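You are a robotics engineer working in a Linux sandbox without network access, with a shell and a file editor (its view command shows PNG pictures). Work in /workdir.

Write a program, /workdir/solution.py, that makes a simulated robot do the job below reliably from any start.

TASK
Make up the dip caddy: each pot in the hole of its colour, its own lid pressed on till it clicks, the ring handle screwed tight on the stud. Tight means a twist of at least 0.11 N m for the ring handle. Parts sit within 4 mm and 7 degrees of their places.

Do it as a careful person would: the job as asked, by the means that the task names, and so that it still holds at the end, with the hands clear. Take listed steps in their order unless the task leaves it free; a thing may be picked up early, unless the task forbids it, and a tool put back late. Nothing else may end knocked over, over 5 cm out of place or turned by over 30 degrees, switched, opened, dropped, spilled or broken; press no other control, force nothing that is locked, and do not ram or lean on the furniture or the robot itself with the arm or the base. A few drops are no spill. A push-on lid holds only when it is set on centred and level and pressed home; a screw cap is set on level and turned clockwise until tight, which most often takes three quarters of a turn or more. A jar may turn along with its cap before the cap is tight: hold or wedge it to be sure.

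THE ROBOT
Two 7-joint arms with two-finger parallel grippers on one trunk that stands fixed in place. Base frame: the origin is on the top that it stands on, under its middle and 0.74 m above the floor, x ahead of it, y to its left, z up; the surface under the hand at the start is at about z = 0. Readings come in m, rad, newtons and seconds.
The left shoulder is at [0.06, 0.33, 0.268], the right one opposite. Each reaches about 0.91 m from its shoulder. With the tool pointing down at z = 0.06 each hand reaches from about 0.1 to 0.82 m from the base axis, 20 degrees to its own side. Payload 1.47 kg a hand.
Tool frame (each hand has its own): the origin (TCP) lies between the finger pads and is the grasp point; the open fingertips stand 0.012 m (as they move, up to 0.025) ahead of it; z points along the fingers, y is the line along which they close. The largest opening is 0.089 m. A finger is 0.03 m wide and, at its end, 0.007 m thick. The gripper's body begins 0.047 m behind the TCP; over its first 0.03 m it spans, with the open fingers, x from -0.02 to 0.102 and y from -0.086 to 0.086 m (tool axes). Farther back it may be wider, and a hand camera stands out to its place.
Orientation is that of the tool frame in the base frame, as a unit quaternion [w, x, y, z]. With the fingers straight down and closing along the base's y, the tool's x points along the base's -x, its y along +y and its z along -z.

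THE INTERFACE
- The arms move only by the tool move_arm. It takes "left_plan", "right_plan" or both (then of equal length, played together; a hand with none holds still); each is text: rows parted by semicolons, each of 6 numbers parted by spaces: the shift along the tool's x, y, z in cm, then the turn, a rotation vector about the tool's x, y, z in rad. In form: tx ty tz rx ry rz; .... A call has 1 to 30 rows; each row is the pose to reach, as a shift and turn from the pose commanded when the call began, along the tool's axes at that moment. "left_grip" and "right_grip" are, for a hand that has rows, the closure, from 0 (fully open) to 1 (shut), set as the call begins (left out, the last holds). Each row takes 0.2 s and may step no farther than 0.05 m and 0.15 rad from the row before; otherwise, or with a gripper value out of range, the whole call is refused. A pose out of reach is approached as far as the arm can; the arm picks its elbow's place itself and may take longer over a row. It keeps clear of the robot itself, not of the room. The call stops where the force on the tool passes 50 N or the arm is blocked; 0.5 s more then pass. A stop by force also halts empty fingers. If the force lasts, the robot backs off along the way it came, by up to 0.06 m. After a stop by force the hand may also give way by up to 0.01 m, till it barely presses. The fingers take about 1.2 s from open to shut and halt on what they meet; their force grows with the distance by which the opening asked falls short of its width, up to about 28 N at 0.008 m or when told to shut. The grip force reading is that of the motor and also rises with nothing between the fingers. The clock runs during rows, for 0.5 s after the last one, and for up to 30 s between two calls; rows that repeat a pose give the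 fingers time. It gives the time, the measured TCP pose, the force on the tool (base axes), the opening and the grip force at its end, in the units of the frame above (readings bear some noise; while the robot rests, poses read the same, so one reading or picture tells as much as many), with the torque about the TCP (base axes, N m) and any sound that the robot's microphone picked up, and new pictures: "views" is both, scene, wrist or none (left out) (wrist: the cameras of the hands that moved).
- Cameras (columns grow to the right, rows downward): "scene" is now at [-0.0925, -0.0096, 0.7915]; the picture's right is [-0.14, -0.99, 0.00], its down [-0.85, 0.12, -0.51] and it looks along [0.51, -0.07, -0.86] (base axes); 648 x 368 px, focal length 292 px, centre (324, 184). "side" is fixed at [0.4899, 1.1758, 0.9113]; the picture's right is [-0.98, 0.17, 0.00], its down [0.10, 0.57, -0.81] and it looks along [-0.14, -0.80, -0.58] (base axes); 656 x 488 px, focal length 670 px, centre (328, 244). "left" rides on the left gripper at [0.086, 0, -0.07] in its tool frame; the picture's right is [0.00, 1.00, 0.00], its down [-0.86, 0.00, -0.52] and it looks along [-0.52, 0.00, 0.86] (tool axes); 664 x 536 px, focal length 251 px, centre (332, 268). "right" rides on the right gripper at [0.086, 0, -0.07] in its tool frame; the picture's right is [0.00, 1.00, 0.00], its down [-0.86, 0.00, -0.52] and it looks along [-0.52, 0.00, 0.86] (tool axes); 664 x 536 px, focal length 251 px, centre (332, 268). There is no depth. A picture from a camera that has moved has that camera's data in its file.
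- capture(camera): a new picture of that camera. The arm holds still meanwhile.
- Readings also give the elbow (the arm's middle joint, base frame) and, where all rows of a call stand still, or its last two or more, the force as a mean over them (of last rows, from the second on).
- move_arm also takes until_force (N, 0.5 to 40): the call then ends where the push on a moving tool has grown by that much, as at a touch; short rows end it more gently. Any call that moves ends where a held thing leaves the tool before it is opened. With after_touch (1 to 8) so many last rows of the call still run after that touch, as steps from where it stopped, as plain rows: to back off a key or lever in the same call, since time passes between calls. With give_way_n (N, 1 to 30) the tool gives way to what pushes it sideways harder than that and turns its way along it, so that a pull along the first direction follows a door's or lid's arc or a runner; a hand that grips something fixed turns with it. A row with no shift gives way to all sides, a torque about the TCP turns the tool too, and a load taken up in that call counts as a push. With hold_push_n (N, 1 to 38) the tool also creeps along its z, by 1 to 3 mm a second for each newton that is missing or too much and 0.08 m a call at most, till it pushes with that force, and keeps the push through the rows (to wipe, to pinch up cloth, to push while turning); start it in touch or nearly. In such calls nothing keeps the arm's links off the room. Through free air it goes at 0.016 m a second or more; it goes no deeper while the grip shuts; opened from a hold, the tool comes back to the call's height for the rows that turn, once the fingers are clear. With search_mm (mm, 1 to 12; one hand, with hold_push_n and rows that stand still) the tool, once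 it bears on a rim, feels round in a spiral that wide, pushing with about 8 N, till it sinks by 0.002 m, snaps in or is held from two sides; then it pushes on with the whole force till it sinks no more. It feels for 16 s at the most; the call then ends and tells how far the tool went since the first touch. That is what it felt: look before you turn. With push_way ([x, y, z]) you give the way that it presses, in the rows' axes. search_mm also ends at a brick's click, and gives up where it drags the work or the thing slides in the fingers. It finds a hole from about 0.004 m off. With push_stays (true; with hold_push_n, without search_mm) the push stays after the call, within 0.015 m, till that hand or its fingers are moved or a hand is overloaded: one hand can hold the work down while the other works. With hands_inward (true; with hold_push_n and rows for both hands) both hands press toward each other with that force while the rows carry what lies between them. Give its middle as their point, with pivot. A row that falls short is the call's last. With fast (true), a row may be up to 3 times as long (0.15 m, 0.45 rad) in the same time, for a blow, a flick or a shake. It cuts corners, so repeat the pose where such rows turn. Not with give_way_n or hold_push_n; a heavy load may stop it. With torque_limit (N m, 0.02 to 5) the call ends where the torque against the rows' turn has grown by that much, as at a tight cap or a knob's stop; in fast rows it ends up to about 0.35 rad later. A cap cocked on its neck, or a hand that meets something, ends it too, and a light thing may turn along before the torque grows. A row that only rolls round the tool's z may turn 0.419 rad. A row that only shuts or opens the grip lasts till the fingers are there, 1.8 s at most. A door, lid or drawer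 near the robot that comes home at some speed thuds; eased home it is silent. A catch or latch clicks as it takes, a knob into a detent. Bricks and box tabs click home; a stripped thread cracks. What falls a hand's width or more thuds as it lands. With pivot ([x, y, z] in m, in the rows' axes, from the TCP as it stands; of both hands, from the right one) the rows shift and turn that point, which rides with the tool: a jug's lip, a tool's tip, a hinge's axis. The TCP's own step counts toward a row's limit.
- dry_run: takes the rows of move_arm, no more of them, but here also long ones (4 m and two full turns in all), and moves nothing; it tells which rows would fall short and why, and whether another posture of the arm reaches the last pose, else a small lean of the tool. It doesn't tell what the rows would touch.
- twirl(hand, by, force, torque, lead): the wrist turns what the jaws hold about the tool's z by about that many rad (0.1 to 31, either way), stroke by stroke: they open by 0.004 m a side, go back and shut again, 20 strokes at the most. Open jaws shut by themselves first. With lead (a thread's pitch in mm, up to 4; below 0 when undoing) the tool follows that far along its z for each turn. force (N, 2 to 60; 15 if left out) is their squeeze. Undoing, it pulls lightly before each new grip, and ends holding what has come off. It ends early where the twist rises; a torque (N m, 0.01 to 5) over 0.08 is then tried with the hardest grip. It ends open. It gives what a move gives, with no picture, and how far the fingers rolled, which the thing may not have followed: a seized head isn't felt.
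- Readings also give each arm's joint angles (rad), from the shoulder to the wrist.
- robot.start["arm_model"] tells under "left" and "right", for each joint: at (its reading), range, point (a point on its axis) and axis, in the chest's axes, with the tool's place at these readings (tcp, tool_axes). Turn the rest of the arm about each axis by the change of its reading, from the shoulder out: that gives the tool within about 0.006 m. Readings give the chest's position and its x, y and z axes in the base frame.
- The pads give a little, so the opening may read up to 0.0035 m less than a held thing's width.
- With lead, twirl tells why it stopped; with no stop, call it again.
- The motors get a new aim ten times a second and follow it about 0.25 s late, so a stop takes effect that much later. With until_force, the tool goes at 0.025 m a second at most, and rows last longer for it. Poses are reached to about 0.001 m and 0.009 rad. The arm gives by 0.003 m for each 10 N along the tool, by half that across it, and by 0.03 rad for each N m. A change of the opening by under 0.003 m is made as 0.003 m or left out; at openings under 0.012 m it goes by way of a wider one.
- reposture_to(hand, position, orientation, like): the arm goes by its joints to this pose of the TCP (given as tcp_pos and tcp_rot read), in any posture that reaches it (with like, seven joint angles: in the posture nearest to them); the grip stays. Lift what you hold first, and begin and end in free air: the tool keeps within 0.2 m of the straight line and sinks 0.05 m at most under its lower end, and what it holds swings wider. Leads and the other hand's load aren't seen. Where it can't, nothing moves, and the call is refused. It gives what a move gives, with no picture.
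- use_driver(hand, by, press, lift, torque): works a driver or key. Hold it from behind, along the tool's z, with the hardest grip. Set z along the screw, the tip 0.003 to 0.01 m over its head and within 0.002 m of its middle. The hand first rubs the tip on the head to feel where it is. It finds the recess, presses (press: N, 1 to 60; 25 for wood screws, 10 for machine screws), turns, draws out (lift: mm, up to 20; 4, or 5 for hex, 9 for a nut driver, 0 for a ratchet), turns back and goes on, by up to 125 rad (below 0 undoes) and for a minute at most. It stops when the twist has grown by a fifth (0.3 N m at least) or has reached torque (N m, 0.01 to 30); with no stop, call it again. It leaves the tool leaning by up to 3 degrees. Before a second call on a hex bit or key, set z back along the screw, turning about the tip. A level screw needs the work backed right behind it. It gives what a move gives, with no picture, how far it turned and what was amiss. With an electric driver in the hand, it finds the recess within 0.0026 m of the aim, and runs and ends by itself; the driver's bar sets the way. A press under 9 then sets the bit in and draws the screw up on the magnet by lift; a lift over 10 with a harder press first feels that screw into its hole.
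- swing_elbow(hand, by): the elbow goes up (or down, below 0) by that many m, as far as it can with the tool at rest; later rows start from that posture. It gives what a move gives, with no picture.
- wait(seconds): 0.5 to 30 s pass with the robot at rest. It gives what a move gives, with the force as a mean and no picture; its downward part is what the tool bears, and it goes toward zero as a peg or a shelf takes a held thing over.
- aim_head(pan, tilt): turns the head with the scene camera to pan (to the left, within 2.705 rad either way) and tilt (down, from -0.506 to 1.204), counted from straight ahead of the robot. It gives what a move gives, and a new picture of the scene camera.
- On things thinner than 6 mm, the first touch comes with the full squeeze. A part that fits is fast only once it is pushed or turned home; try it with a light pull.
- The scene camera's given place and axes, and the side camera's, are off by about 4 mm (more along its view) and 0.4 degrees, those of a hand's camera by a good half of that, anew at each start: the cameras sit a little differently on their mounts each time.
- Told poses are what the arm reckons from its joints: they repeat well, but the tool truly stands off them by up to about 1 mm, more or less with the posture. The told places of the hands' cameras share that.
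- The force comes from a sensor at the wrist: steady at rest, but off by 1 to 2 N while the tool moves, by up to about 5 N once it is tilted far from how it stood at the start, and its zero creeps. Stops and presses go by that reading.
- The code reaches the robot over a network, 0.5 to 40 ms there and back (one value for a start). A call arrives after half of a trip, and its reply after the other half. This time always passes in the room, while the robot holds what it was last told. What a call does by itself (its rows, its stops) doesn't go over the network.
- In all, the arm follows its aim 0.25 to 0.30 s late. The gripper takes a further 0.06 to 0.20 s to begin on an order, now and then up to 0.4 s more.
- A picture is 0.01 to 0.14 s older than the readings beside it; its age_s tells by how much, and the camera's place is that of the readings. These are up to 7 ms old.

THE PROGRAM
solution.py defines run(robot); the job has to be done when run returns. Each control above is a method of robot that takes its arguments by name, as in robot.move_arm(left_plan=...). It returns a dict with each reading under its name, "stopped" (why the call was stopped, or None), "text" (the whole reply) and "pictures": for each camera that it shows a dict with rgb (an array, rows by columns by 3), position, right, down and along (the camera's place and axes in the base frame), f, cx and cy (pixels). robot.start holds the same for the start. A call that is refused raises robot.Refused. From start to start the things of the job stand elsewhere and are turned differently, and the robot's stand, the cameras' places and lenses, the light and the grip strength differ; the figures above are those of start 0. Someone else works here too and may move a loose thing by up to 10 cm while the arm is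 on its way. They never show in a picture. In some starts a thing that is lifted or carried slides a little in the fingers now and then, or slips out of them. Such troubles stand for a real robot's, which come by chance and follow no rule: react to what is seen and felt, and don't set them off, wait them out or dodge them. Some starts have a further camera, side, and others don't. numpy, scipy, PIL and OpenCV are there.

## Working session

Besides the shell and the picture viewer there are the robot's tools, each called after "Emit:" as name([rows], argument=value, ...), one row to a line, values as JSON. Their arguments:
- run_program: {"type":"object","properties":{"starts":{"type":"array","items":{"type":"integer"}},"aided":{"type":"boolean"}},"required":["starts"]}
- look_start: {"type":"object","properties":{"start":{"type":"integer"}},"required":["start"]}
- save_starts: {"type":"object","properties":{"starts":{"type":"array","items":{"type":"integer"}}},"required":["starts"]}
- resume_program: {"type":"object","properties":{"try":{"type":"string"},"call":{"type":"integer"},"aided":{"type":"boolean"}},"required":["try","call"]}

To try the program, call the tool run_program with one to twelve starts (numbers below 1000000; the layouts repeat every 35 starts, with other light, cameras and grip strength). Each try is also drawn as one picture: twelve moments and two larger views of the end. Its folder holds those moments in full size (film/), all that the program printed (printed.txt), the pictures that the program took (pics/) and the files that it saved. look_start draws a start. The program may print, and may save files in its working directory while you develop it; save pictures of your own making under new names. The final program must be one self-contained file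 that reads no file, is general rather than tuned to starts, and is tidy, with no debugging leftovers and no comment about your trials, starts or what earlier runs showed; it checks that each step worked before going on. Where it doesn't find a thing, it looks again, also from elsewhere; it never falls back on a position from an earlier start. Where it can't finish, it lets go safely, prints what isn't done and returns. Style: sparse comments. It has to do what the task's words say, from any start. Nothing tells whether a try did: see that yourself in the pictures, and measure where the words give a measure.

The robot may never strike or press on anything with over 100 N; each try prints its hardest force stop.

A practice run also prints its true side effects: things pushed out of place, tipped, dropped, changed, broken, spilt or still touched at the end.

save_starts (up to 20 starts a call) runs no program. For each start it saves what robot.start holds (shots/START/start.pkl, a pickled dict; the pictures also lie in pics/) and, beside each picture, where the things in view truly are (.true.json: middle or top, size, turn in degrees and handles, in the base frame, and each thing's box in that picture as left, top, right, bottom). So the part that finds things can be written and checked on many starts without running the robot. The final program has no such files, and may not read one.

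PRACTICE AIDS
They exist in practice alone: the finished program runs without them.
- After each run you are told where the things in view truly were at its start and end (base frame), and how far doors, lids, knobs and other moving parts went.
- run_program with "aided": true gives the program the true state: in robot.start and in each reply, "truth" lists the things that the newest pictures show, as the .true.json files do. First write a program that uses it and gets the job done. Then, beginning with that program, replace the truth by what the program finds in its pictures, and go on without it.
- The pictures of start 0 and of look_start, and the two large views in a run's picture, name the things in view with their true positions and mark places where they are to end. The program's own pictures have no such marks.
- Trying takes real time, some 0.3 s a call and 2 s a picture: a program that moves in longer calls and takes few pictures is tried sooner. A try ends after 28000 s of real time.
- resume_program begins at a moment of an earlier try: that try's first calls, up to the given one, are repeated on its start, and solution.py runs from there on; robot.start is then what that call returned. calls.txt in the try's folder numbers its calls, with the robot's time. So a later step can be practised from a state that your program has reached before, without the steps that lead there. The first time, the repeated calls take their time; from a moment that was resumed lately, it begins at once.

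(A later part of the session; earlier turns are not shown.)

Emit:
run_program(starts=[1060,1061,1062,1063,1064,1065,1066,1067,1068,1069,1070,1071])

```text
start 1060: the program ran to its end; ended at 668 s after 426 calls; force stops 0; side effects: none; picture: runs/067_start1060/film.png
truly, at the start (base frame, m): black dip caddy middle [0.261, -0.01, 0.019], turned -91.0 degrees; garlic dip pot middle [0.311, 0.191, 0.02], turned 164.0 degrees; hot dip pot middle [0.415, 0.027, 0.02], turned 26.0 degrees; herb dip pot middle [0.204, 0.313, 0.02], turned 167.0 degrees; almond dip pot middle [0.552, 0.252, 0.02], turned 27.0 degrees; gravy dip pot middle [0.395, 0.171, 0.02], turned 30.0 degrees; mustard dip pot middle [0.314, 0.384, 0.02], turned -43.0 degrees; white dip lid middle [0.521, -0.329, 0.005], turned 15.0 degrees; red dip lid middle [0.315, -0.463, 0.005], turned 94.0 degrees; green dip lid middle [0.071, -0.186, 0.005], turned 81.0 degrees; orange dip lid middle [0.425, -0.31, 0.005], turned -88.0 degrees; brown dip lid middle [0.189, -0.195, 0.005], turned -90.0 degrees; yellow dip lid middle [0.403, -0.134, 0.005], turned 0.0 degrees; ring handle middle [0.27, -0.306, 0.01], turned 75.0 degrees; leaflet middle [0.58, -0.028, 0.133], turned -89.0 degrees
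truly, at the end (base frame, m): black dip caddy middle [0.261, -0.011, 0.019], turned -91.0 degrees; garlic dip pot middle [0.308, 0.068, 0.026], turned 143.0 degrees; hot dip pot middle [0.306, -0.011, 0.026], turned 26.0 degrees; herb dip pot middle [0.304, -0.09, 0.026], turned 107.0 degrees; almond dip pot middle [0.219, 0.071, 0.026], turned -113.0 degrees; gravy dip pot middle [0.217, -0.011, 0.026], turned -1.0 degrees; mustard dip pot middle [0.215, -0.091, 0.026], turned -123.0 degrees; white dip lid middle [0.308, 0.068, 0.044], turned 115.0 degrees; red dip lid middle [0.306, -0.011, 0.044], turned 174.0 degrees; green dip lid middle [0.304, -0.09, 0.044], turned 41.0 degrees; orange dip lid middle [0.219, 0.071, 0.044], turned -28.0 degrees; brown dip lid middle [0.217, -0.011, 0.044], turned -61.0 degrees; yellow dip lid middle [0.215, -0.091, 0.044], turned -20.0 degrees; ring handle middle [0.261, -0.011, 0.088], turned -91.0 degrees
The caddy is made up.

start 1061: the program ran to its end; ended at 623 s after 424 calls; force stops 0; side effects: none; picture: runs/067_start1061/film.png
truly, at the start (base frame, m): black dip caddy middle [0.29, -0.05, 0.019], turned -90.0 degrees; garlic dip pot middle [0.226, 0.131, 0.02], turned 177.0 degrees; hot dip pot middle [0.108, 0.183, 0.02], turned 23.0 degrees; herb dip pot middle [0.234, 0.25, 0.02], turned -82.0 degrees; almond dip pot middle [0.357, 0.148, 0.02], turned 9.0 degrees; gravy dip pot middle [0.2, 0.339, 0.02], turned -75.0 degrees; mustard dip pot middle [0.439, -0.102, 0.02], turned -146.0 degrees; white dip lid middle [0.324, -0.269, 0.005], turned 89.0 degrees; red dip lid middle [0.489, -0.394, 0.005], turned -71.0 degrees; green dip lid middle [0.125, 0.085, 0.005], turned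 -179.0 degrees; orange dip lid middle [0.191, -0.395, 0.005], turned -151.0 degrees; brown dip lid middle [0.445, -0.285, 0.005], turned 8.0 degrees; yellow dip lid middle [0.128, -0.191, 0.005], turned 169.0 degrees; ring handle middle [0.372, -0.498, 0.01], turned -87.0 degrees; leaflet middle [0.599, -0.066, 0.133], turned -91.0 degrees
truly, at the end (base frame, m): black dip caddy middle [0.29, -0.05, 0.019], turned -90.0 degrees; garlic dip pot middle [0.334, 0.028, 0.026], turned 177.0 degrees; hot dip pot middle [0.334, -0.049, 0.026], turned 63.0 degrees; herb dip pot middle [0.333, -0.129, 0.026], turned -123.0 degrees; almond dip pot middle [0.246, 0.03, 0.026], turned -11.0 degrees; gravy dip pot middle [0.246, -0.049, 0.026], turned -102.0 degrees; mustard dip pot middle [0.247, -0.13, 0.026], turned -166.0 degrees; white dip lid middle [0.334, 0.028, 0.044], turned 130.0 degrees; red dip lid middle [0.334, -0.049, 0.044], turned -11.0 degrees; green dip lid middle [0.333, -0.129, 0.044], turned 141.0 degrees; orange dip lid middle [0.246, 0.03, 0.044], turned -71.0 degrees; brown dip lid middle [0.246, -0.049, 0.044], turned 88.0 degrees; yellow dip lid middle [0.247, -0.13, 0.044], turned 149.0 degrees; ring handle middle [0.29, -0.05, 0.088], turned -90.0 degrees
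196 s: the fingers did not shut on the brown pot
199 s: the brown pot is not where it was
The caddy is made up.

start 1062: the program ran to its end; ended at 722 s after 446 calls; force stops 0; side effects: none; picture: runs/067_start1062/film.png
truly, at the start (base frame, m): black dip caddy middle [0.29, -0.05, 0.019], turned -90.0 degrees; garlic dip pot middle [0.152, 0.098, 0.02], turned -72.0 degrees; hot dip pot middle [0.374, 0.212, 0.02], turned -37.0 degrees; herb dip pot middle [0.395, 0.312, 0.02], turned 92.0 degrees; almond dip pot middle [0.428, 0.011, 0.02], turned -102.0 degrees; gravy dip pot middle [0.142, 0.184, 0.02], turned 97.0 degrees; mustard dip pot middle [0.346, 0.13, 0.02], turned -99.0 degrees; white dip lid middle [0.277, -0.244, 0.005], turned -44.0 degrees; red dip lid middle [0.374, -0.386, 0.005], turned -125.0 degrees; green dip lid middle [0.176, -0.37, 0.005], turned -32.0 degrees; orange dip lid middle [0.09, -0.059, 0.005], turned -3.0 degrees; yellow dip lid middle [0.426, -0.287, 0.005], turned -78.0 degrees; ring handle middle [0.549, -0.505, 0.01], turned 170.0 degrees; leaflet middle [0.579, -0.05, 0.133], turned -90.0 degrees
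truly, at the end (base frame, m): black dip caddy middle [0.29, -0.05, 0.019], turned -90.0 degrees; gravy dip pot middle [0.246, -0.05, 0.026], turned 97.0 degrees; mustard dip pot middle [0.245, -0.13, 0.026], turned -120.0 degrees; white dip lid middle [0.334, 0.028, 0.044], turned -4.0 degrees; red dip lid middle [0.335, -0.051, 0.044], turned -65.0 degrees; green dip lid middle [0.335, -0.129, 0.044], turned 28.0 degrees; orange dip lid middle [0.248, 0.029, 0.044], turned -4.0 degrees; brown dip lid middle [0.246, -0.05, 0.044], turned -27.0 degrees; yellow dip lid middle [0.245, -0.13, 0.044], turned -18.0 degrees; ring handle middle [0.29, -0.05, 0.088], turned -91.0 degrees
57 s: the right camera's views of the caddy do not agree
The caddy is made up.

start 1063: the program ran to its end; ended at 709 s after 439 calls; force stops 0; side effects: none; picture: runs/067_start1063/film.png
truly, at the start (base frame, m): black dip caddy middle [0.318, 0.005, 0.019], turned -8.0 degrees; garlic dip pot middle [0.269, 0.317, 0.02], turned -68.0 degrees; hot dip pot middle [0.026, 0.227, 0.02], turned -40.0 degrees; herb dip pot middle [0.437, 0.292, 0.02], turned 166.0 degrees; almond dip pot middle [0.115, -0.107, 0.02], turned -26.0 degrees; gravy dip pot middle [0.157, 0.164, 0.02], turned -91.0 degrees; mustard dip pot middle [0.331, 0.208, 0.02], turned -166.0 degrees; white dip lid middle [0.418, -0.268, 0.005], turned 150.0 degrees; red dip lid middle [0.357, -0.387, 0.005], turned -49.0 degrees; green dip lid middle [0.187, -0.298, 0.005], turned 87.0 degrees; orange dip lid middle [0.086, -0.202, 0.005], turned -15.0 degrees; brown dip lid middle [0.232, -0.179, 0.005], turned -171.0 degrees; yellow dip lid middle [0.273, -0.331, 0.005], turned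 -93.0 degrees; ring handle middle [0.436, -0.522, 0.01], turned -113.0 degrees; leaflet middle [0.593, -0.043, 0.133], turned -88.0 degrees
truly, at the end (base frame, m): black dip caddy middle [0.318, 0.005, 0.019], turned -8.0 degrees; garlic dip pot middle [0.245, 0.059, 0.026], turned -128.0 degrees; hot dip pot middle [0.325, 0.049, 0.026], turned 17.0 degrees; herb dip pot middle [0.403, 0.037, 0.026], turned 127.0 degrees; almond dip pot middle [0.233, -0.027, 0.026], turned -65.0 degrees; gravy dip pot middle [0.31, -0.039, 0.026], turned -102.0 degrees; mustard dip pot middle [0.392, -0.05, 0.026], turned 174.0 degrees; white dip lid middle [0.245, 0.059, 0.044], turned -150.0 degrees; red dip lid middle [0.325, 0.049, 0.044], turned 11.0 degrees; green dip lid middle [0.403, 0.037, 0.044], turned 67.0 degrees; orange dip lid middle [0.233, -0.027, 0.044], turned -35.0 degrees; brown dip lid middle [0.31, -0.039, 0.044], turned -161.0 degrees; yellow dip lid middle [0.392, -0.05, 0.044], turned -54.0 degrees; ring handle middle [0.318, 0.005, 0.088], turned 173.0 degrees
180 s: the orange pot slipped out of the fingers
The caddy is made up.

start 1064: the program ran to its end; ended at 627 s after 403 calls; force stops 0; side effects: none; picture: runs/067_start1064/film.png
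truly, at the start (base frame, m): black dip caddy middle [0.286, 0.047, 0.019], turned -91.0 degrees; garlic dip pot middle [0.31, 0.295, 0.02], turned 12.0 degrees; hot dip pot middle [0.334, 0.221, 0.02], turned 14.0 degrees; herb dip pot middle [0.21, 0.249, 0.02], turned -133.0 degrees; almond dip pot middle [0.417, 0.41, 0.02], turned -133.0 degrees; gravy dip pot middle [0.236, 0.415, 0.02], turned 158.0 degrees; mustard dip pot middle [0.428, 0.243, 0.02], turned 137.0 degrees; white dip lid middle [0.406, -0.211, 0.005], turned -94.0 degrees; red dip lid middle [0.267, -0.354, 0.005], turned 42.0 degrees; green dip lid middle [0.43, 0.146, 0.005], turned -104.0 degrees; orange dip lid middle [0.465, -0.311, 0.005], turned -103.0 degrees; brown dip lid middle [0.401, -0.134, 0.005], turned 80.0 degrees; yellow dip lid middle [0.316, -0.173, 0.005], turned 79.0 degrees; ring handle middle [0.184, -0.215, 0.01], turned 44.0 degrees; leaflet middle [0.581, 0.035, 0.133], turned -89.0 degrees
truly, at the end (base frame, m): black dip caddy middle [0.286, 0.047, 0.019], turned -91.0 degrees; garlic dip pot middle [0.332, 0.126, 0.026], turned -9.0 degrees; hot dip pot middle [0.332, 0.047, 0.026], turned 34.0 degrees; herb dip pot middle [0.328, -0.032, 0.026], turned -153.0 degrees; almond dip pot middle [0.244, 0.128, 0.026], turned 168.0 degrees; gravy dip pot middle [0.241, 0.048, 0.026], turned 78.0 degrees; mustard dip pot middle [0.242, -0.032, 0.026], turned 57.0 degrees; white dip lid middle [0.332, 0.126, 0.044], turned -94.0 degrees; red dip lid middle [0.332, 0.047, 0.044], turned 82.0 degrees; green dip lid middle [0.328, -0.032, 0.044], turned 156.0 degrees; orange dip lid middle [0.244, 0.128, 0.044], turned -43.0 degrees; brown dip lid middle [0.241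, 0.048, 0.044], turned 61.0 degrees; yellow dip lid middle [0.242, -0.032, 0.044], turned 99.0 degrees; ring handle middle [0.286, 0.047, 0.088], turned 89.0 degrees
The caddy is made up.

start 1065: the program ran to its end; ended at 697 s after 490 calls; force stops 0; side effects: none; picture: runs/067_start1065/film.png
truly, at the start (base frame, m): black dip caddy middle [0.251, -0.099, 0.019], turned -4.0 degrees; garlic dip pot middle [0.184, 0.293, 0.02], turned 2.0 degrees; hot dip pot middle [0.336, 0.076, 0.02], turned -107.0 degrees; herb dip pot middle [0.293, 0.155, 0.02], turned -103.0 degrees; almond dip pot middle [0.201, 0.087, 0.02], turned -125.0 degrees; gravy dip pot middle [0.532, 0.212, 0.02], turned -165.0 degrees; mustard dip pot middle [0.453, 0.057, 0.02], turned -83.0 degrees; white dip lid middle [0.277, -0.526, 0.005], turned -177.0 degrees; red dip lid middle [0.4, -0.538, 0.005], turned -71.0 degrees; green dip lid middle [0.144, -0.247, 0.005], turned -9.0 degrees; orange dip lid middle [0.396, -0.377, 0.005], turned -20.0 degrees; brown dip lid middle [0.374, -0.282, 0.005], turned -64.0 degrees; yellow dip lid middle [0.271, -0.35, 0.005], turned 108.0 degrees; ring handle middle [0.57, -0.429, 0.01], turned -165.0 degrees; leaflet middle [0.598, -0.08, 0.133], turned -90.0 degrees
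truly, at the end (base frame, m): black dip caddy middle [0.251, -0.099, 0.019], turned -4.0 degrees; garlic dip pot middle [0.175, -0.051, 0.026], turned -58.0 degrees; hot dip pot middle [0.254, -0.054, 0.026], turned -127.0 degrees; herb dip pot middle [0.335, -0.061, 0.026], turned -123.0 degrees; almond dip pot middle [0.169, -0.137, 0.026], turned -145.0 degrees; gravy dip pot middle [0.249, -0.145, 0.026], turned 138.0 degrees; mustard dip pot middle [0.33, -0.15, 0.026], turned -83.0 degrees; white dip lid middle [0.175, -0.051, 0.044], turned -56.0 degrees; red dip lid middle [0.254, -0.054, 0.044], turned 9.0 degrees; green dip lid middle [0.335, -0.061, 0.044], turned 91.0 degrees; orange dip lid middle [0.169, -0.137, 0.044], turned 60.0 degrees; brown dip lid middle [0.249, -0.145, 0.044], turned -21.0 degrees; yellow dip lid middle [0.33, -0.15, 0.044], turned 148.0 degrees; ring handle middle [0.251, -0.099, 0.088], turned 176.0 degrees
The caddy is made up.

start 1066: the program ran to its end; ended at 806 s after 644 calls; force stops 0; side effects: none; picture: runs/067_start1066/film.png
truly, at the start (base frame, m): black dip caddy middle [0.238, -0.084, 0.019], turned -19.0 degrees; garlic dip pot middle [0.063, 0.094, 0.02], turned 78.0 degrees; hot dip pot middle [0.364, 0.337, 0.02], turned -72.0 degrees; herb dip pot middle [0.188, 0.262, 0.02], turned -133.0 degrees; almond dip pot middle [0.309, 0.148, 0.02], turned -41.0 degrees; gravy dip pot middle [0.452, 0.284, 0.02], turned -135.0 degrees; mustard dip pot middle [0.008, 0.222, 0.02], turned -67.0 degrees; white dip lid middle [0.223, -0.4, 0.005], turned 3.0 degrees; red dip lid middle [0.337, -0.361, 0.005], turned 87.0 degrees; green dip lid middle [0.233, -0.285, 0.005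], turned -138.0 degrees; orange dip lid middle [0.538, -0.468, 0.005], turned -129.0 degrees; brown dip lid middle [-0.015, -0.236, 0.005], turned -109.0 degrees; yellow dip lid middle [0.373, -0.476, 0.005], turned 141.0 degrees; ring handle middle [0.491, -0.326, 0.01], turned 62.0 degrees; leaflet middle [0.543, -0.037, 0.133], turned -92.0 degrees
truly, at the end (base frame, m): black dip caddy middle [0.238, -0.083, 0.019], turned -19.0 degrees; garlic dip pot middle [0.176, -0.017, 0.026], turned 59.0 degrees; almond dip pot middle [0.148, -0.098, 0.026], turned -81.0 degrees; white dip lid middle [0.176, -0.017, 0.044], turned 103.0 degrees; red dip lid middle [0.251, -0.04, 0.044], turned 132.0 degrees; green dip lid middle [0.328, -0.069, 0.044], turned -138.0 degrees; orange dip lid middle [0.148, -0.098, 0.044], turned -29.0 degrees; brown dip lid middle [0.222, -0.126, 0.044], turned 151.0 degrees; yellow dip lid middle [0.299, -0.152, 0.044], turned -159.0 degrees; ring handle middle [0.238, -0.083, 0.088], turned 161.0 degrees
147 s: the red pot is not where it was
304 s: the right hand did not get down: it fell short
The caddy is made up.

start 1067: the program ran to its end; ended at 619 s after 392 calls; force stops 0; side effects: none; picture: runs/067_start1067/film.png
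truly, at the start (base frame, m): black dip caddy middle [0.328, 0.272, 0.019], turned -84.0 degrees; garlic dip pot middle [0.484, 0.671, 0.02], turned -172.0 degrees; hot dip pot middle [0.113, 0.455, 0.02], turned 119.0 degrees; herb dip pot middle [0.389, 0.547, 0.02], turned -85.0 degrees; almond dip pot middle [0.246, 0.594, 0.02], turned -166.0 degrees; gravy dip pot middle [0.221, 0.507, 0.02], turned -77.0 degrees; mustard dip pot middle [0.34, 0.47, 0.02], turned -99.0 degrees; white dip lid middle [0.35, 0.019, 0.005], turned -7.0 degrees; red dip lid middle [0.245, 0.045, 0.005], turned -110.0 degrees; green dip lid middle [0.337, -0.101, 0.005], turned 157.0 degrees; orange dip lid middle [0.537, -0.114, 0.005], turned 104.0 degrees; brown dip lid middle [0.155, 0.054, 0.005], turned 144.0 degrees; yellow dip lid middle [0.095, -0.046, 0.005], turned -84.0 degrees; ring handle middle [0.483, -0.023, 0.01], turned -89.0 degrees; leaflet middle [0.597, 0.318, 0.133], turned -92.0 degrees
truly, at the end (base frame, m): black dip caddy middle [0.328, 0.272, 0.019], turned -84.0 degrees; garlic dip pot middle [0.365, 0.357, 0.026], turned 149.0 degrees; hot dip pot middle [0.372, 0.277, 0.026], turned 38.0 degrees; herb dip pot middle [0.38, 0.197, 0.026], turned -145.0 degrees; almond dip pot middle [0.275, 0.347, 0.026], turned 133.0 degrees; gravy dip pot middle [0.283, 0.268, 0.026], turned -137.0 degrees; mustard dip pot middle [0.292, 0.188, 0.026], turned -159.0 degrees; white dip lid middle [0.365, 0.357, 0.044], turned 53.0 degrees; red dip lid middle [0.372, 0.277, 0.044], turned -90.0 degrees; green dip lid middle [0.38, 0.197, 0.044], turned 177.0 degrees; orange dip lid middle [0.275, 0.347, 0.044], turned 137.0 degrees; brown dip lid middle [0.283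, 0.268, 0.044], turned -129.0 degrees; yellow dip lid middle [0.292, 0.188, 0.044], turned -64.0 degrees; ring handle middle [0.328, 0.272, 0.088], turned 96.0 degrees
The caddy is made up.

start 1068: the program ran to its end; ended at 960 s after 608 calls; force stops 0; side effects: none; picture: runs/067_start1068/film.png
truly, at the start (base frame, m): black dip caddy middle [0.284, 0.145, 0.019], turned -92.0 degrees; hot dip pot middle [0.097, 0.09, 0.02], turned -96.0 degrees; herb dip pot middle [0.484, 0.394, 0.02], turned 25.0 degrees; almond dip pot middle [0.244, 0.503, 0.02], turned 41.0 degrees; gravy dip pot middle [0.27, 0.367, 0.02], turned -52.0 degrees; mustard dip pot middle [0.357, 0.457, 0.02], turned -115.0 degrees; white dip lid middle [0.454, -0.298, 0.005], turned 125.0 degrees; red dip lid middle [0.278, -0.08, 0.005], turned 87.0 degrees; green dip lid middle [0.148, -0.061, 0.005], turned 99.0 degrees; orange dip lid middle [0.414, -0.17, 0.005], turned 9.0 degrees; brown dip lid middle [0.429, -0.011, 0.005], turned -165.0 degrees; yellow dip lid middle [0.205, -0.23, 0.005], turned 87.0 degrees; ring handle middle [0.362, -0.284, 0.01], turned -4.0 degrees; leaflet middle [0.594, 0.122, 0.133], turned -87.0 degrees
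truly, at the end (base frame, m): black dip caddy middle [0.284, 0.144, 0.019], turned -92.0 degrees; hot dip pot middle [0.328, 0.143, 0.026], turned -56.0 degrees; herb dip pot middle [0.326, 0.064, 0.026], turned -14.0 degrees; almond dip pot middle [0.244, 0.224, 0.026], turned -6.0 degrees; gravy dip pot middle [0.24, 0.144, 0.026], turned -112.0 degrees; mustard dip pot middle [0.239, 0.065, 0.026], turned 164.0 degrees; white dip lid middle [0.33, 0.224, 0.044], turned 117.0 degrees; red dip lid middle [0.328, 0.143, 0.044], turned 108.0 degrees; green dip lid middle [0.326, 0.064, 0.044], turned 119.0 degrees; orange dip lid middle [0.244, 0.224, 0.044], turned 49.0 degrees; brown dip lid middle [0.24, 0.144, 0.044], turned -165.0 degrees; yellow dip lid middle [0.239, 0.065, 0.044], turned 127.0 degrees; ring handle middle [0.284, 0.144, 0.088], turned 89.0 degrees
184 s: the orange pot slipped out of the fingers
252 s: the orange pot is not below the hand
326 s: the orange pot slipped out of the fingers
513 s: the white lid slipped out of the fingers
The caddy is made up.

start 1069: the program ran to its end; ended at 762 s after 1105 calls; force stops 0; side effects: none; picture: runs/067_start1069/film.png
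truly, at the start (base frame, m): black dip caddy middle [0.182, -0.166, 0.019], turned -5.0 degrees; garlic dip pot middle [0.315, 0.041, 0.02], turned 30.0 degrees; hot dip pot middle [0.38, -0.126, 0.02], turned 140.0 degrees; herb dip pot middle [0.411, 0.165, 0.02], turned 93.0 degrees; almond dip pot middle [0.1, 0.067, 0.02], turned 61.0 degrees; gravy dip pot middle [0.191, 0.001, 0.02], turned 3.0 degrees; mustard dip pot middle [0.393, 0.073, 0.02], turned 99.0 degrees; white dip lid middle [0.532, -0.532, 0.005], turned -169.0 degrees; red dip lid middle [0.345, -0.496, 0.005], turned 72.0 degrees; green dip lid middle [0.217, -0.368, 0.005], turned 111.0 degrees; orange dip lid middle [0.404, -0.385, 0.005], turned 115.0 degrees; brown dip lid middle [0.405, -0.256, 0.005], turned 137.0 degrees; yellow dip lid middle [0.168, -0.537, 0.005], turned -117.0 degrees; ring handle middle [0.373, -0.591, 0.01], turned 82.0 degrees; leaflet middle [0.602, -0.103, 0.133], turned -91.0 degrees
truly, at the end (base frame, m): black dip caddy middle [0.182, -0.166, 0.019], turned -5.0 degrees; garlic dip pot middle [0.106, -0.115, 0.026], turned 48.0 degrees; hot dip pot middle [0.186, -0.122, 0.026], turned 160.0 degrees; herb dip pot middle [0.265, -0.131, 0.026], turned 54.0 degrees; almond dip pot middle [0.1, -0.201, 0.026], turned 102.0 degrees; gravy dip pot middle [0.178, -0.211, 0.026], turned 4.0 degrees; mustard dip pot middle [0.257, -0.217, 0.026], turned 80.0 degrees; white dip lid middle [0.106, -0.115, 0.044], turned -69.0 degrees; red dip lid middle [0.186, -0.122, 0.044], turned 151.0 degrees; green dip lid middle [0.265, -0.131, 0.044], turned 152.0 degrees; orange dip lid middle [0.1, -0.201, 0.044], turned -165.0 degrees; brown dip lid middle [0.178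, -0.211, 0.044], turned 138.0 degrees; yellow dip lid middle [0.257, -0.217, 0.044], turned -17.0 degrees; ring handle middle [0.182, -0.166, 0.088], turned 175.0 degrees
96 s: the white pot is not below the hand
278 s: no way to carry the orange pot to its place
The caddy is made up.

start 1070: the program ran to its end; ended at 658 s after 442 calls; force stops 0; side effects: none; picture: runs/067_start1070/film.png
truly, at the start (base frame, m): black dip caddy middle [0.29, -0.05, 0.019], turned -90.0 degrees; garlic dip pot middle [0.244, 0.28, 0.02], turned 66.0 degrees; hot dip pot middle [0.501, 0.253, 0.02], turned 51.0 degrees; herb dip pot middle [0.44, 0.03, 0.02], turned 77.0 degrees; almond dip pot middle [0.389, 0.137, 0.02], turned 178.0 degrees; gravy dip pot middle [0.109, 0.189, 0.02], turned -98.0 degrees; mustard dip pot middle [0.186, 0.132, 0.02], turned -30.0 degrees; white dip lid middle [0.164, -0.363, 0.005], turned -129.0 degrees; red dip lid middle [0.51, -0.339, 0.005], turned 80.0 degrees; green dip lid middle [0.284, -0.267, 0.005], turned -17.0 degrees; orange dip lid middle [0.506, -0.448, 0.005], turned 63.0 degrees; brown dip lid middle [0.428, -0.213, 0.005], turned -89.0 degrees; yellow dip lid middle [0.214, -0.471, 0.005], turned -108.0 degrees; ring handle middle [0.402, -0.351, 0.01], turned -13.0 degrees; leaflet middle [0.596, -0.01, 0.133], turned -91.0 degrees
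truly, at the end (base frame, m): black dip caddy middle [0.29, -0.05, 0.019], turned -90.0 degrees; garlic dip pot middle [0.334, 0.028, 0.026], turned 26.0 degrees; hot dip pot middle [0.334, -0.05, 0.026], turned -89.0 degrees; herb dip pot middle [0.333, -0.129, 0.026], turned 77.0 degrees; almond dip pot middle [0.247, 0.03, 0.026], turned 159.0 degrees; gravy dip pot middle [0.245, -0.049, 0.026], turned -78.0 degrees; mustard dip pot middle [0.246, -0.131, 0.026], turned -30.0 degrees; white dip lid middle [0.334, 0.028, 0.044], turned -68.0 degrees; red dip lid middle [0.334, -0.05, 0.044], turned 120.0 degrees; green dip lid middle [0.333, -0.129, 0.044], turned 23.0 degrees; orange dip lid middle [0.247, 0.03, 0.044], turned 142.0 degrees; brown dip lid middle [0.245, -0.049, 0.044], turned -9.0 degrees; yellow dip lid middle [0.246, -0.131, 0.044], turned -8.0 degrees; ring handle middle [0.29, -0.05, 0.088], turned -90.0 degrees
The caddy is made up.

start 1071: the program ran to its end; ended at 697 s after 425 calls; force stops 0; side effects: none; picture: runs/067_start1071/film.png
truly, at the start (base frame, m): black dip caddy middle [0.317, 0.16, 0.019], turned -93.0 degrees; garlic dip pot middle [0.121, 0.165, 0.02], turned -154.0 degrees; hot dip pot middle [0.363, 0.352, 0.02], turned -154.0 degrees; herb dip pot middle [0.446, 0.445, 0.02], turned 110.0 degrees; almond dip pot middle [0.373, 0.564, 0.02], turned -91.0 degrees; gravy dip pot middle [0.112, 0.472, 0.02], turned 159.0 degrees; mustard dip pot middle [0.202, 0.468, 0.02], turned -122.0 degrees; white dip lid middle [0.56, -0.299, 0.005], turned 174.0 degrees; red dip lid middle [0.166, -0.078, 0.005], turned -45.0 degrees; green dip lid middle [0.354, -0.255, 0.005], turned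 125.0 degrees; orange dip lid middle [0.368, -0.166, 0.005], turned -105.0 degrees; brown dip lid middle [0.379, -0.064, 0.005], turned -61.0 degrees; yellow dip lid middle [0.179, -0.183, 0.005], turned 72.0 degrees; ring handle middle [0.579, -0.147, 0.01], turned 17.0 degrees; leaflet middle [0.549, 0.163, 0.133], turned -90.0 degrees
truly, at the end (base frame, m): black dip caddy middle [0.317, 0.159, 0.019], turned -93.0 degrees; garlic dip pot middle [0.367, 0.235, 0.026], turned -95.0 degrees; hot dip pot middle [0.363, 0.157, 0.026], turned 165.0 degrees; herb dip pot middle [0.358, 0.076, 0.026], turned 49.0 degrees; almond dip pot middle [0.279, 0.241, 0.026], turned -151.0 degrees; gravy dip pot middle [0.273, 0.161, 0.026], turned 39.0 degrees; mustard dip pot middle [0.27, 0.082, 0.026], turned 138.0 degrees; white dip lid middle [0.367, 0.235, 0.044], turned -166.0 degrees; red dip lid middle [0.363, 0.157, 0.044], turned -65.0 degrees; green dip lid middle [0.358, 0.076, 0.044], turned 165.0 degrees; orange dip lid middle [0.279, 0.241, 0.044], turned -68.0 degrees; brown dip lid middle [0.273, 0.161, 0.044], turned -60.0 degrees; yellow dip lid middle [0.27, 0.082, 0.044], turned 91.0 degrees; ring handle middle [0.317, 0.159, 0.088], turned -94.0 degrees
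The caddy is made up.
```

```bash
cd /workdir && cat > /tmp/meas.py <<'E'
import numpy as np,sys
H=np.array([(x,y) for x in(.044,-.044) for y in(.08,0,-.08)])
for l in sys.stdin:
    v=[float(x) for x in l.split()]
    if not v: continue
    s,c,a,L=int(v[0]),np.array(v[1:3])/1e3,np.radians(v[3]+90),np.array(v[4:]).reshape(6,2)/1e3
    e=min((np.linalg.norm(c+H@np.array([[np.cos(b),np.sin(b)],[-np.sin(b),np.cos(b)]])-L,axis=1) for b in (a,a+np.pi)),key=max)
    print(s,(e*1e3).round(1))
E
python3 /tmp/meas.py <<'E'
1060 261 -11 -91 308 68 306 -11 304 -90 219 71 217 -11 215 -91
1061 290 -50 -90 334 28 334 -49 333 -129 246 30 246 -49 247 -130
1062 290 -50 -90 334 28 335 -51 335 -129 248 29 246 -50 245 -130
1063 318 5 -8 245 59 325 49 403 37 233 -27 310 -39 392 -50
1064 286 47 -91 332 126 332 47 328 -32 244 128 241 48 242 -32
1065 251 -99 -4 175 -51 254 -54 335 -61 169 -137 249 -145 330 -150
1066 238 -83 -19 176 -17 251 -40 328 -69 148 -98 222 -126 299 -152
1067 328 272 -84 365 357 372 277 380 197 275 347 283 268 292 188
1068 284 144 -92 330 224 328 143 326 64 244 224 240 144 239 65
1069 182 -166 -5 106 -115 186 -122 265 -131 100 -201 178 -211 257 -217
1070 290 -50 -90 334 28 334 -50 333 -129 247 30 245 -49 246 -131
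1071 317 159 -93 367 235 363 157 358 76 279 241 273 161 270 82
E
python3 - <<'E'
import cv2,glob,numpy as np
ims=[]
for d in sorted(glob.glob('runs/067_*')):
    im=cv2.imread(sorted(glob.glob(d+'/film/*'))[-1]); cv2.putText(im,d[-4:],(5,40),0,.8,(255,0,0),2); ims.append(im)
cv2.imwrite('dev/m.jpg',np.vstack([np.hstack(ims[i:i+3]) for i in range(0,12,3)]),[1,93])
E
```

```text
1060 [1.6 1.3 1.8 1.4 0.8 1. ]
1061 [2.  1.  1.4 0.  1.  1. ]
1062 [2.  1.4 1.4 2.2 0.  1. ]
1063 [0.7 1.  0.6 0.6 1.9 0.9]
1064 [0.6 2.1 1.9 0.6 1.  1.4]
1065 [1.6 1.1 1.2 0.9 2.4 2.7]
1066 [1.8 1.9 1.6 0.6 2.2 1.4]
1067 [1.8 0.5 0.1 0.9 1.4 0.6]
1068 [1.8 0.5 1.7 1.9 1.5 1.9]
1069 [0.2 0.2 1.9 2.4 1.2 0.9]
1070 [2.  0.  1.4 1.  1.4 1. ]
1071 [2.5 2.1 1.5 1.8 0.3 1.3]
```

View /workdir/dev/m.jpg

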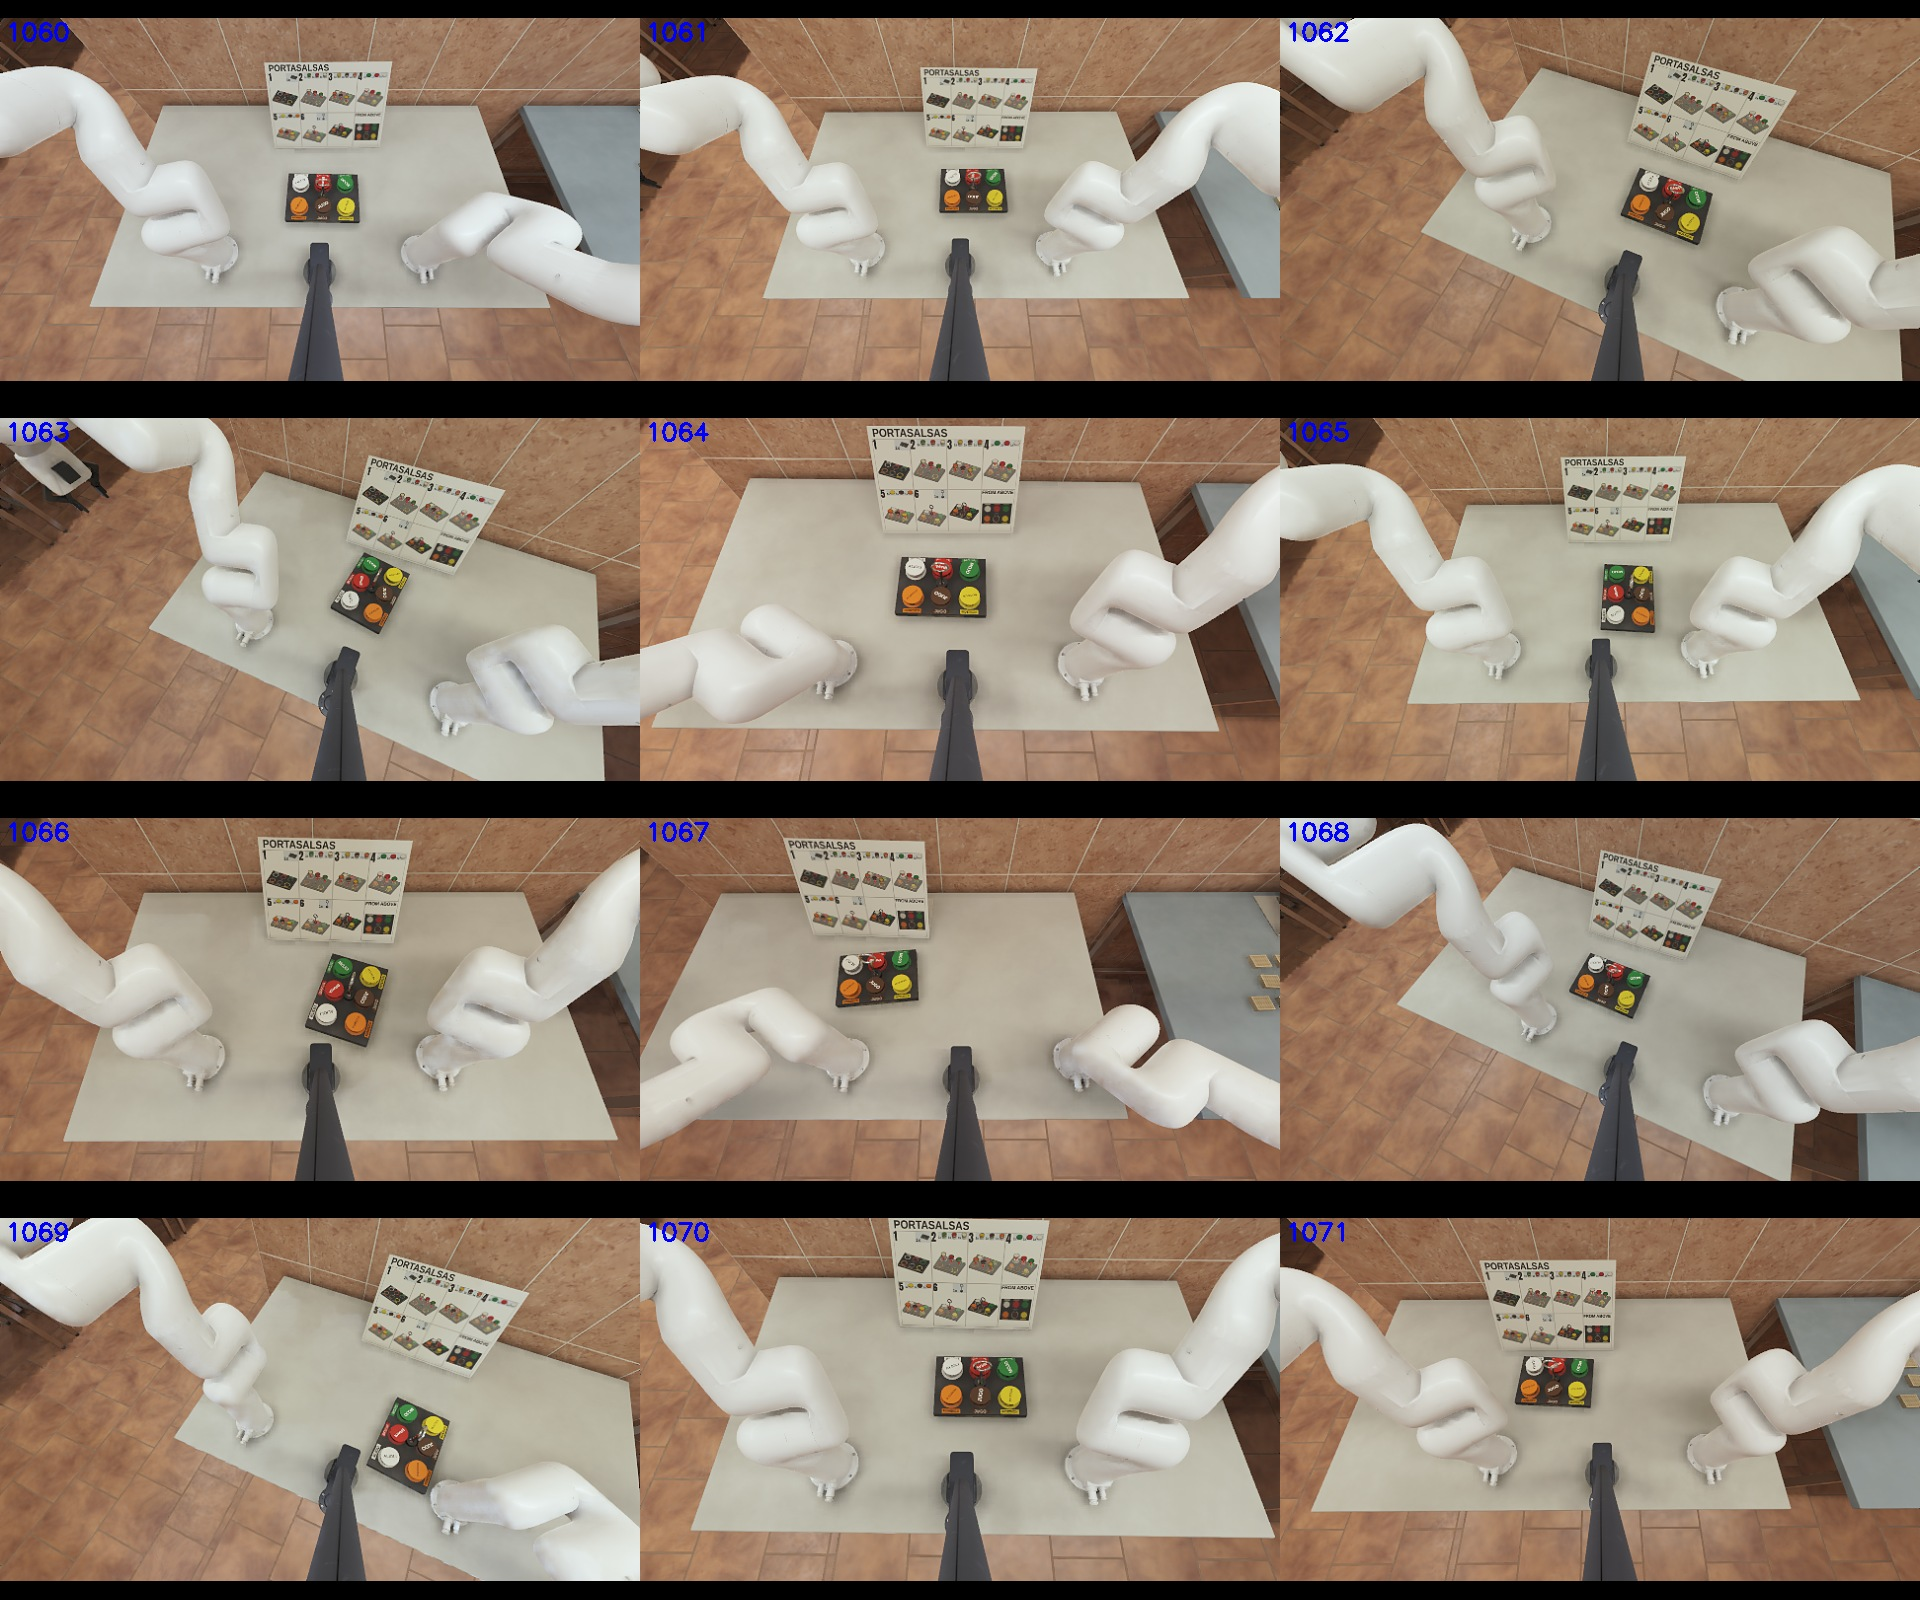

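```bash
cd /workdir && cmp solution.py dev/final_v5.py && cmp solution.py runs/067_start1071/solution.py && echo "solution.py is the tested file" && python3 dev/lint.py
```

```text
solution.py is the tested file
long [] trailing []
unused def __str__
attrs never read set()
suspicious []
```

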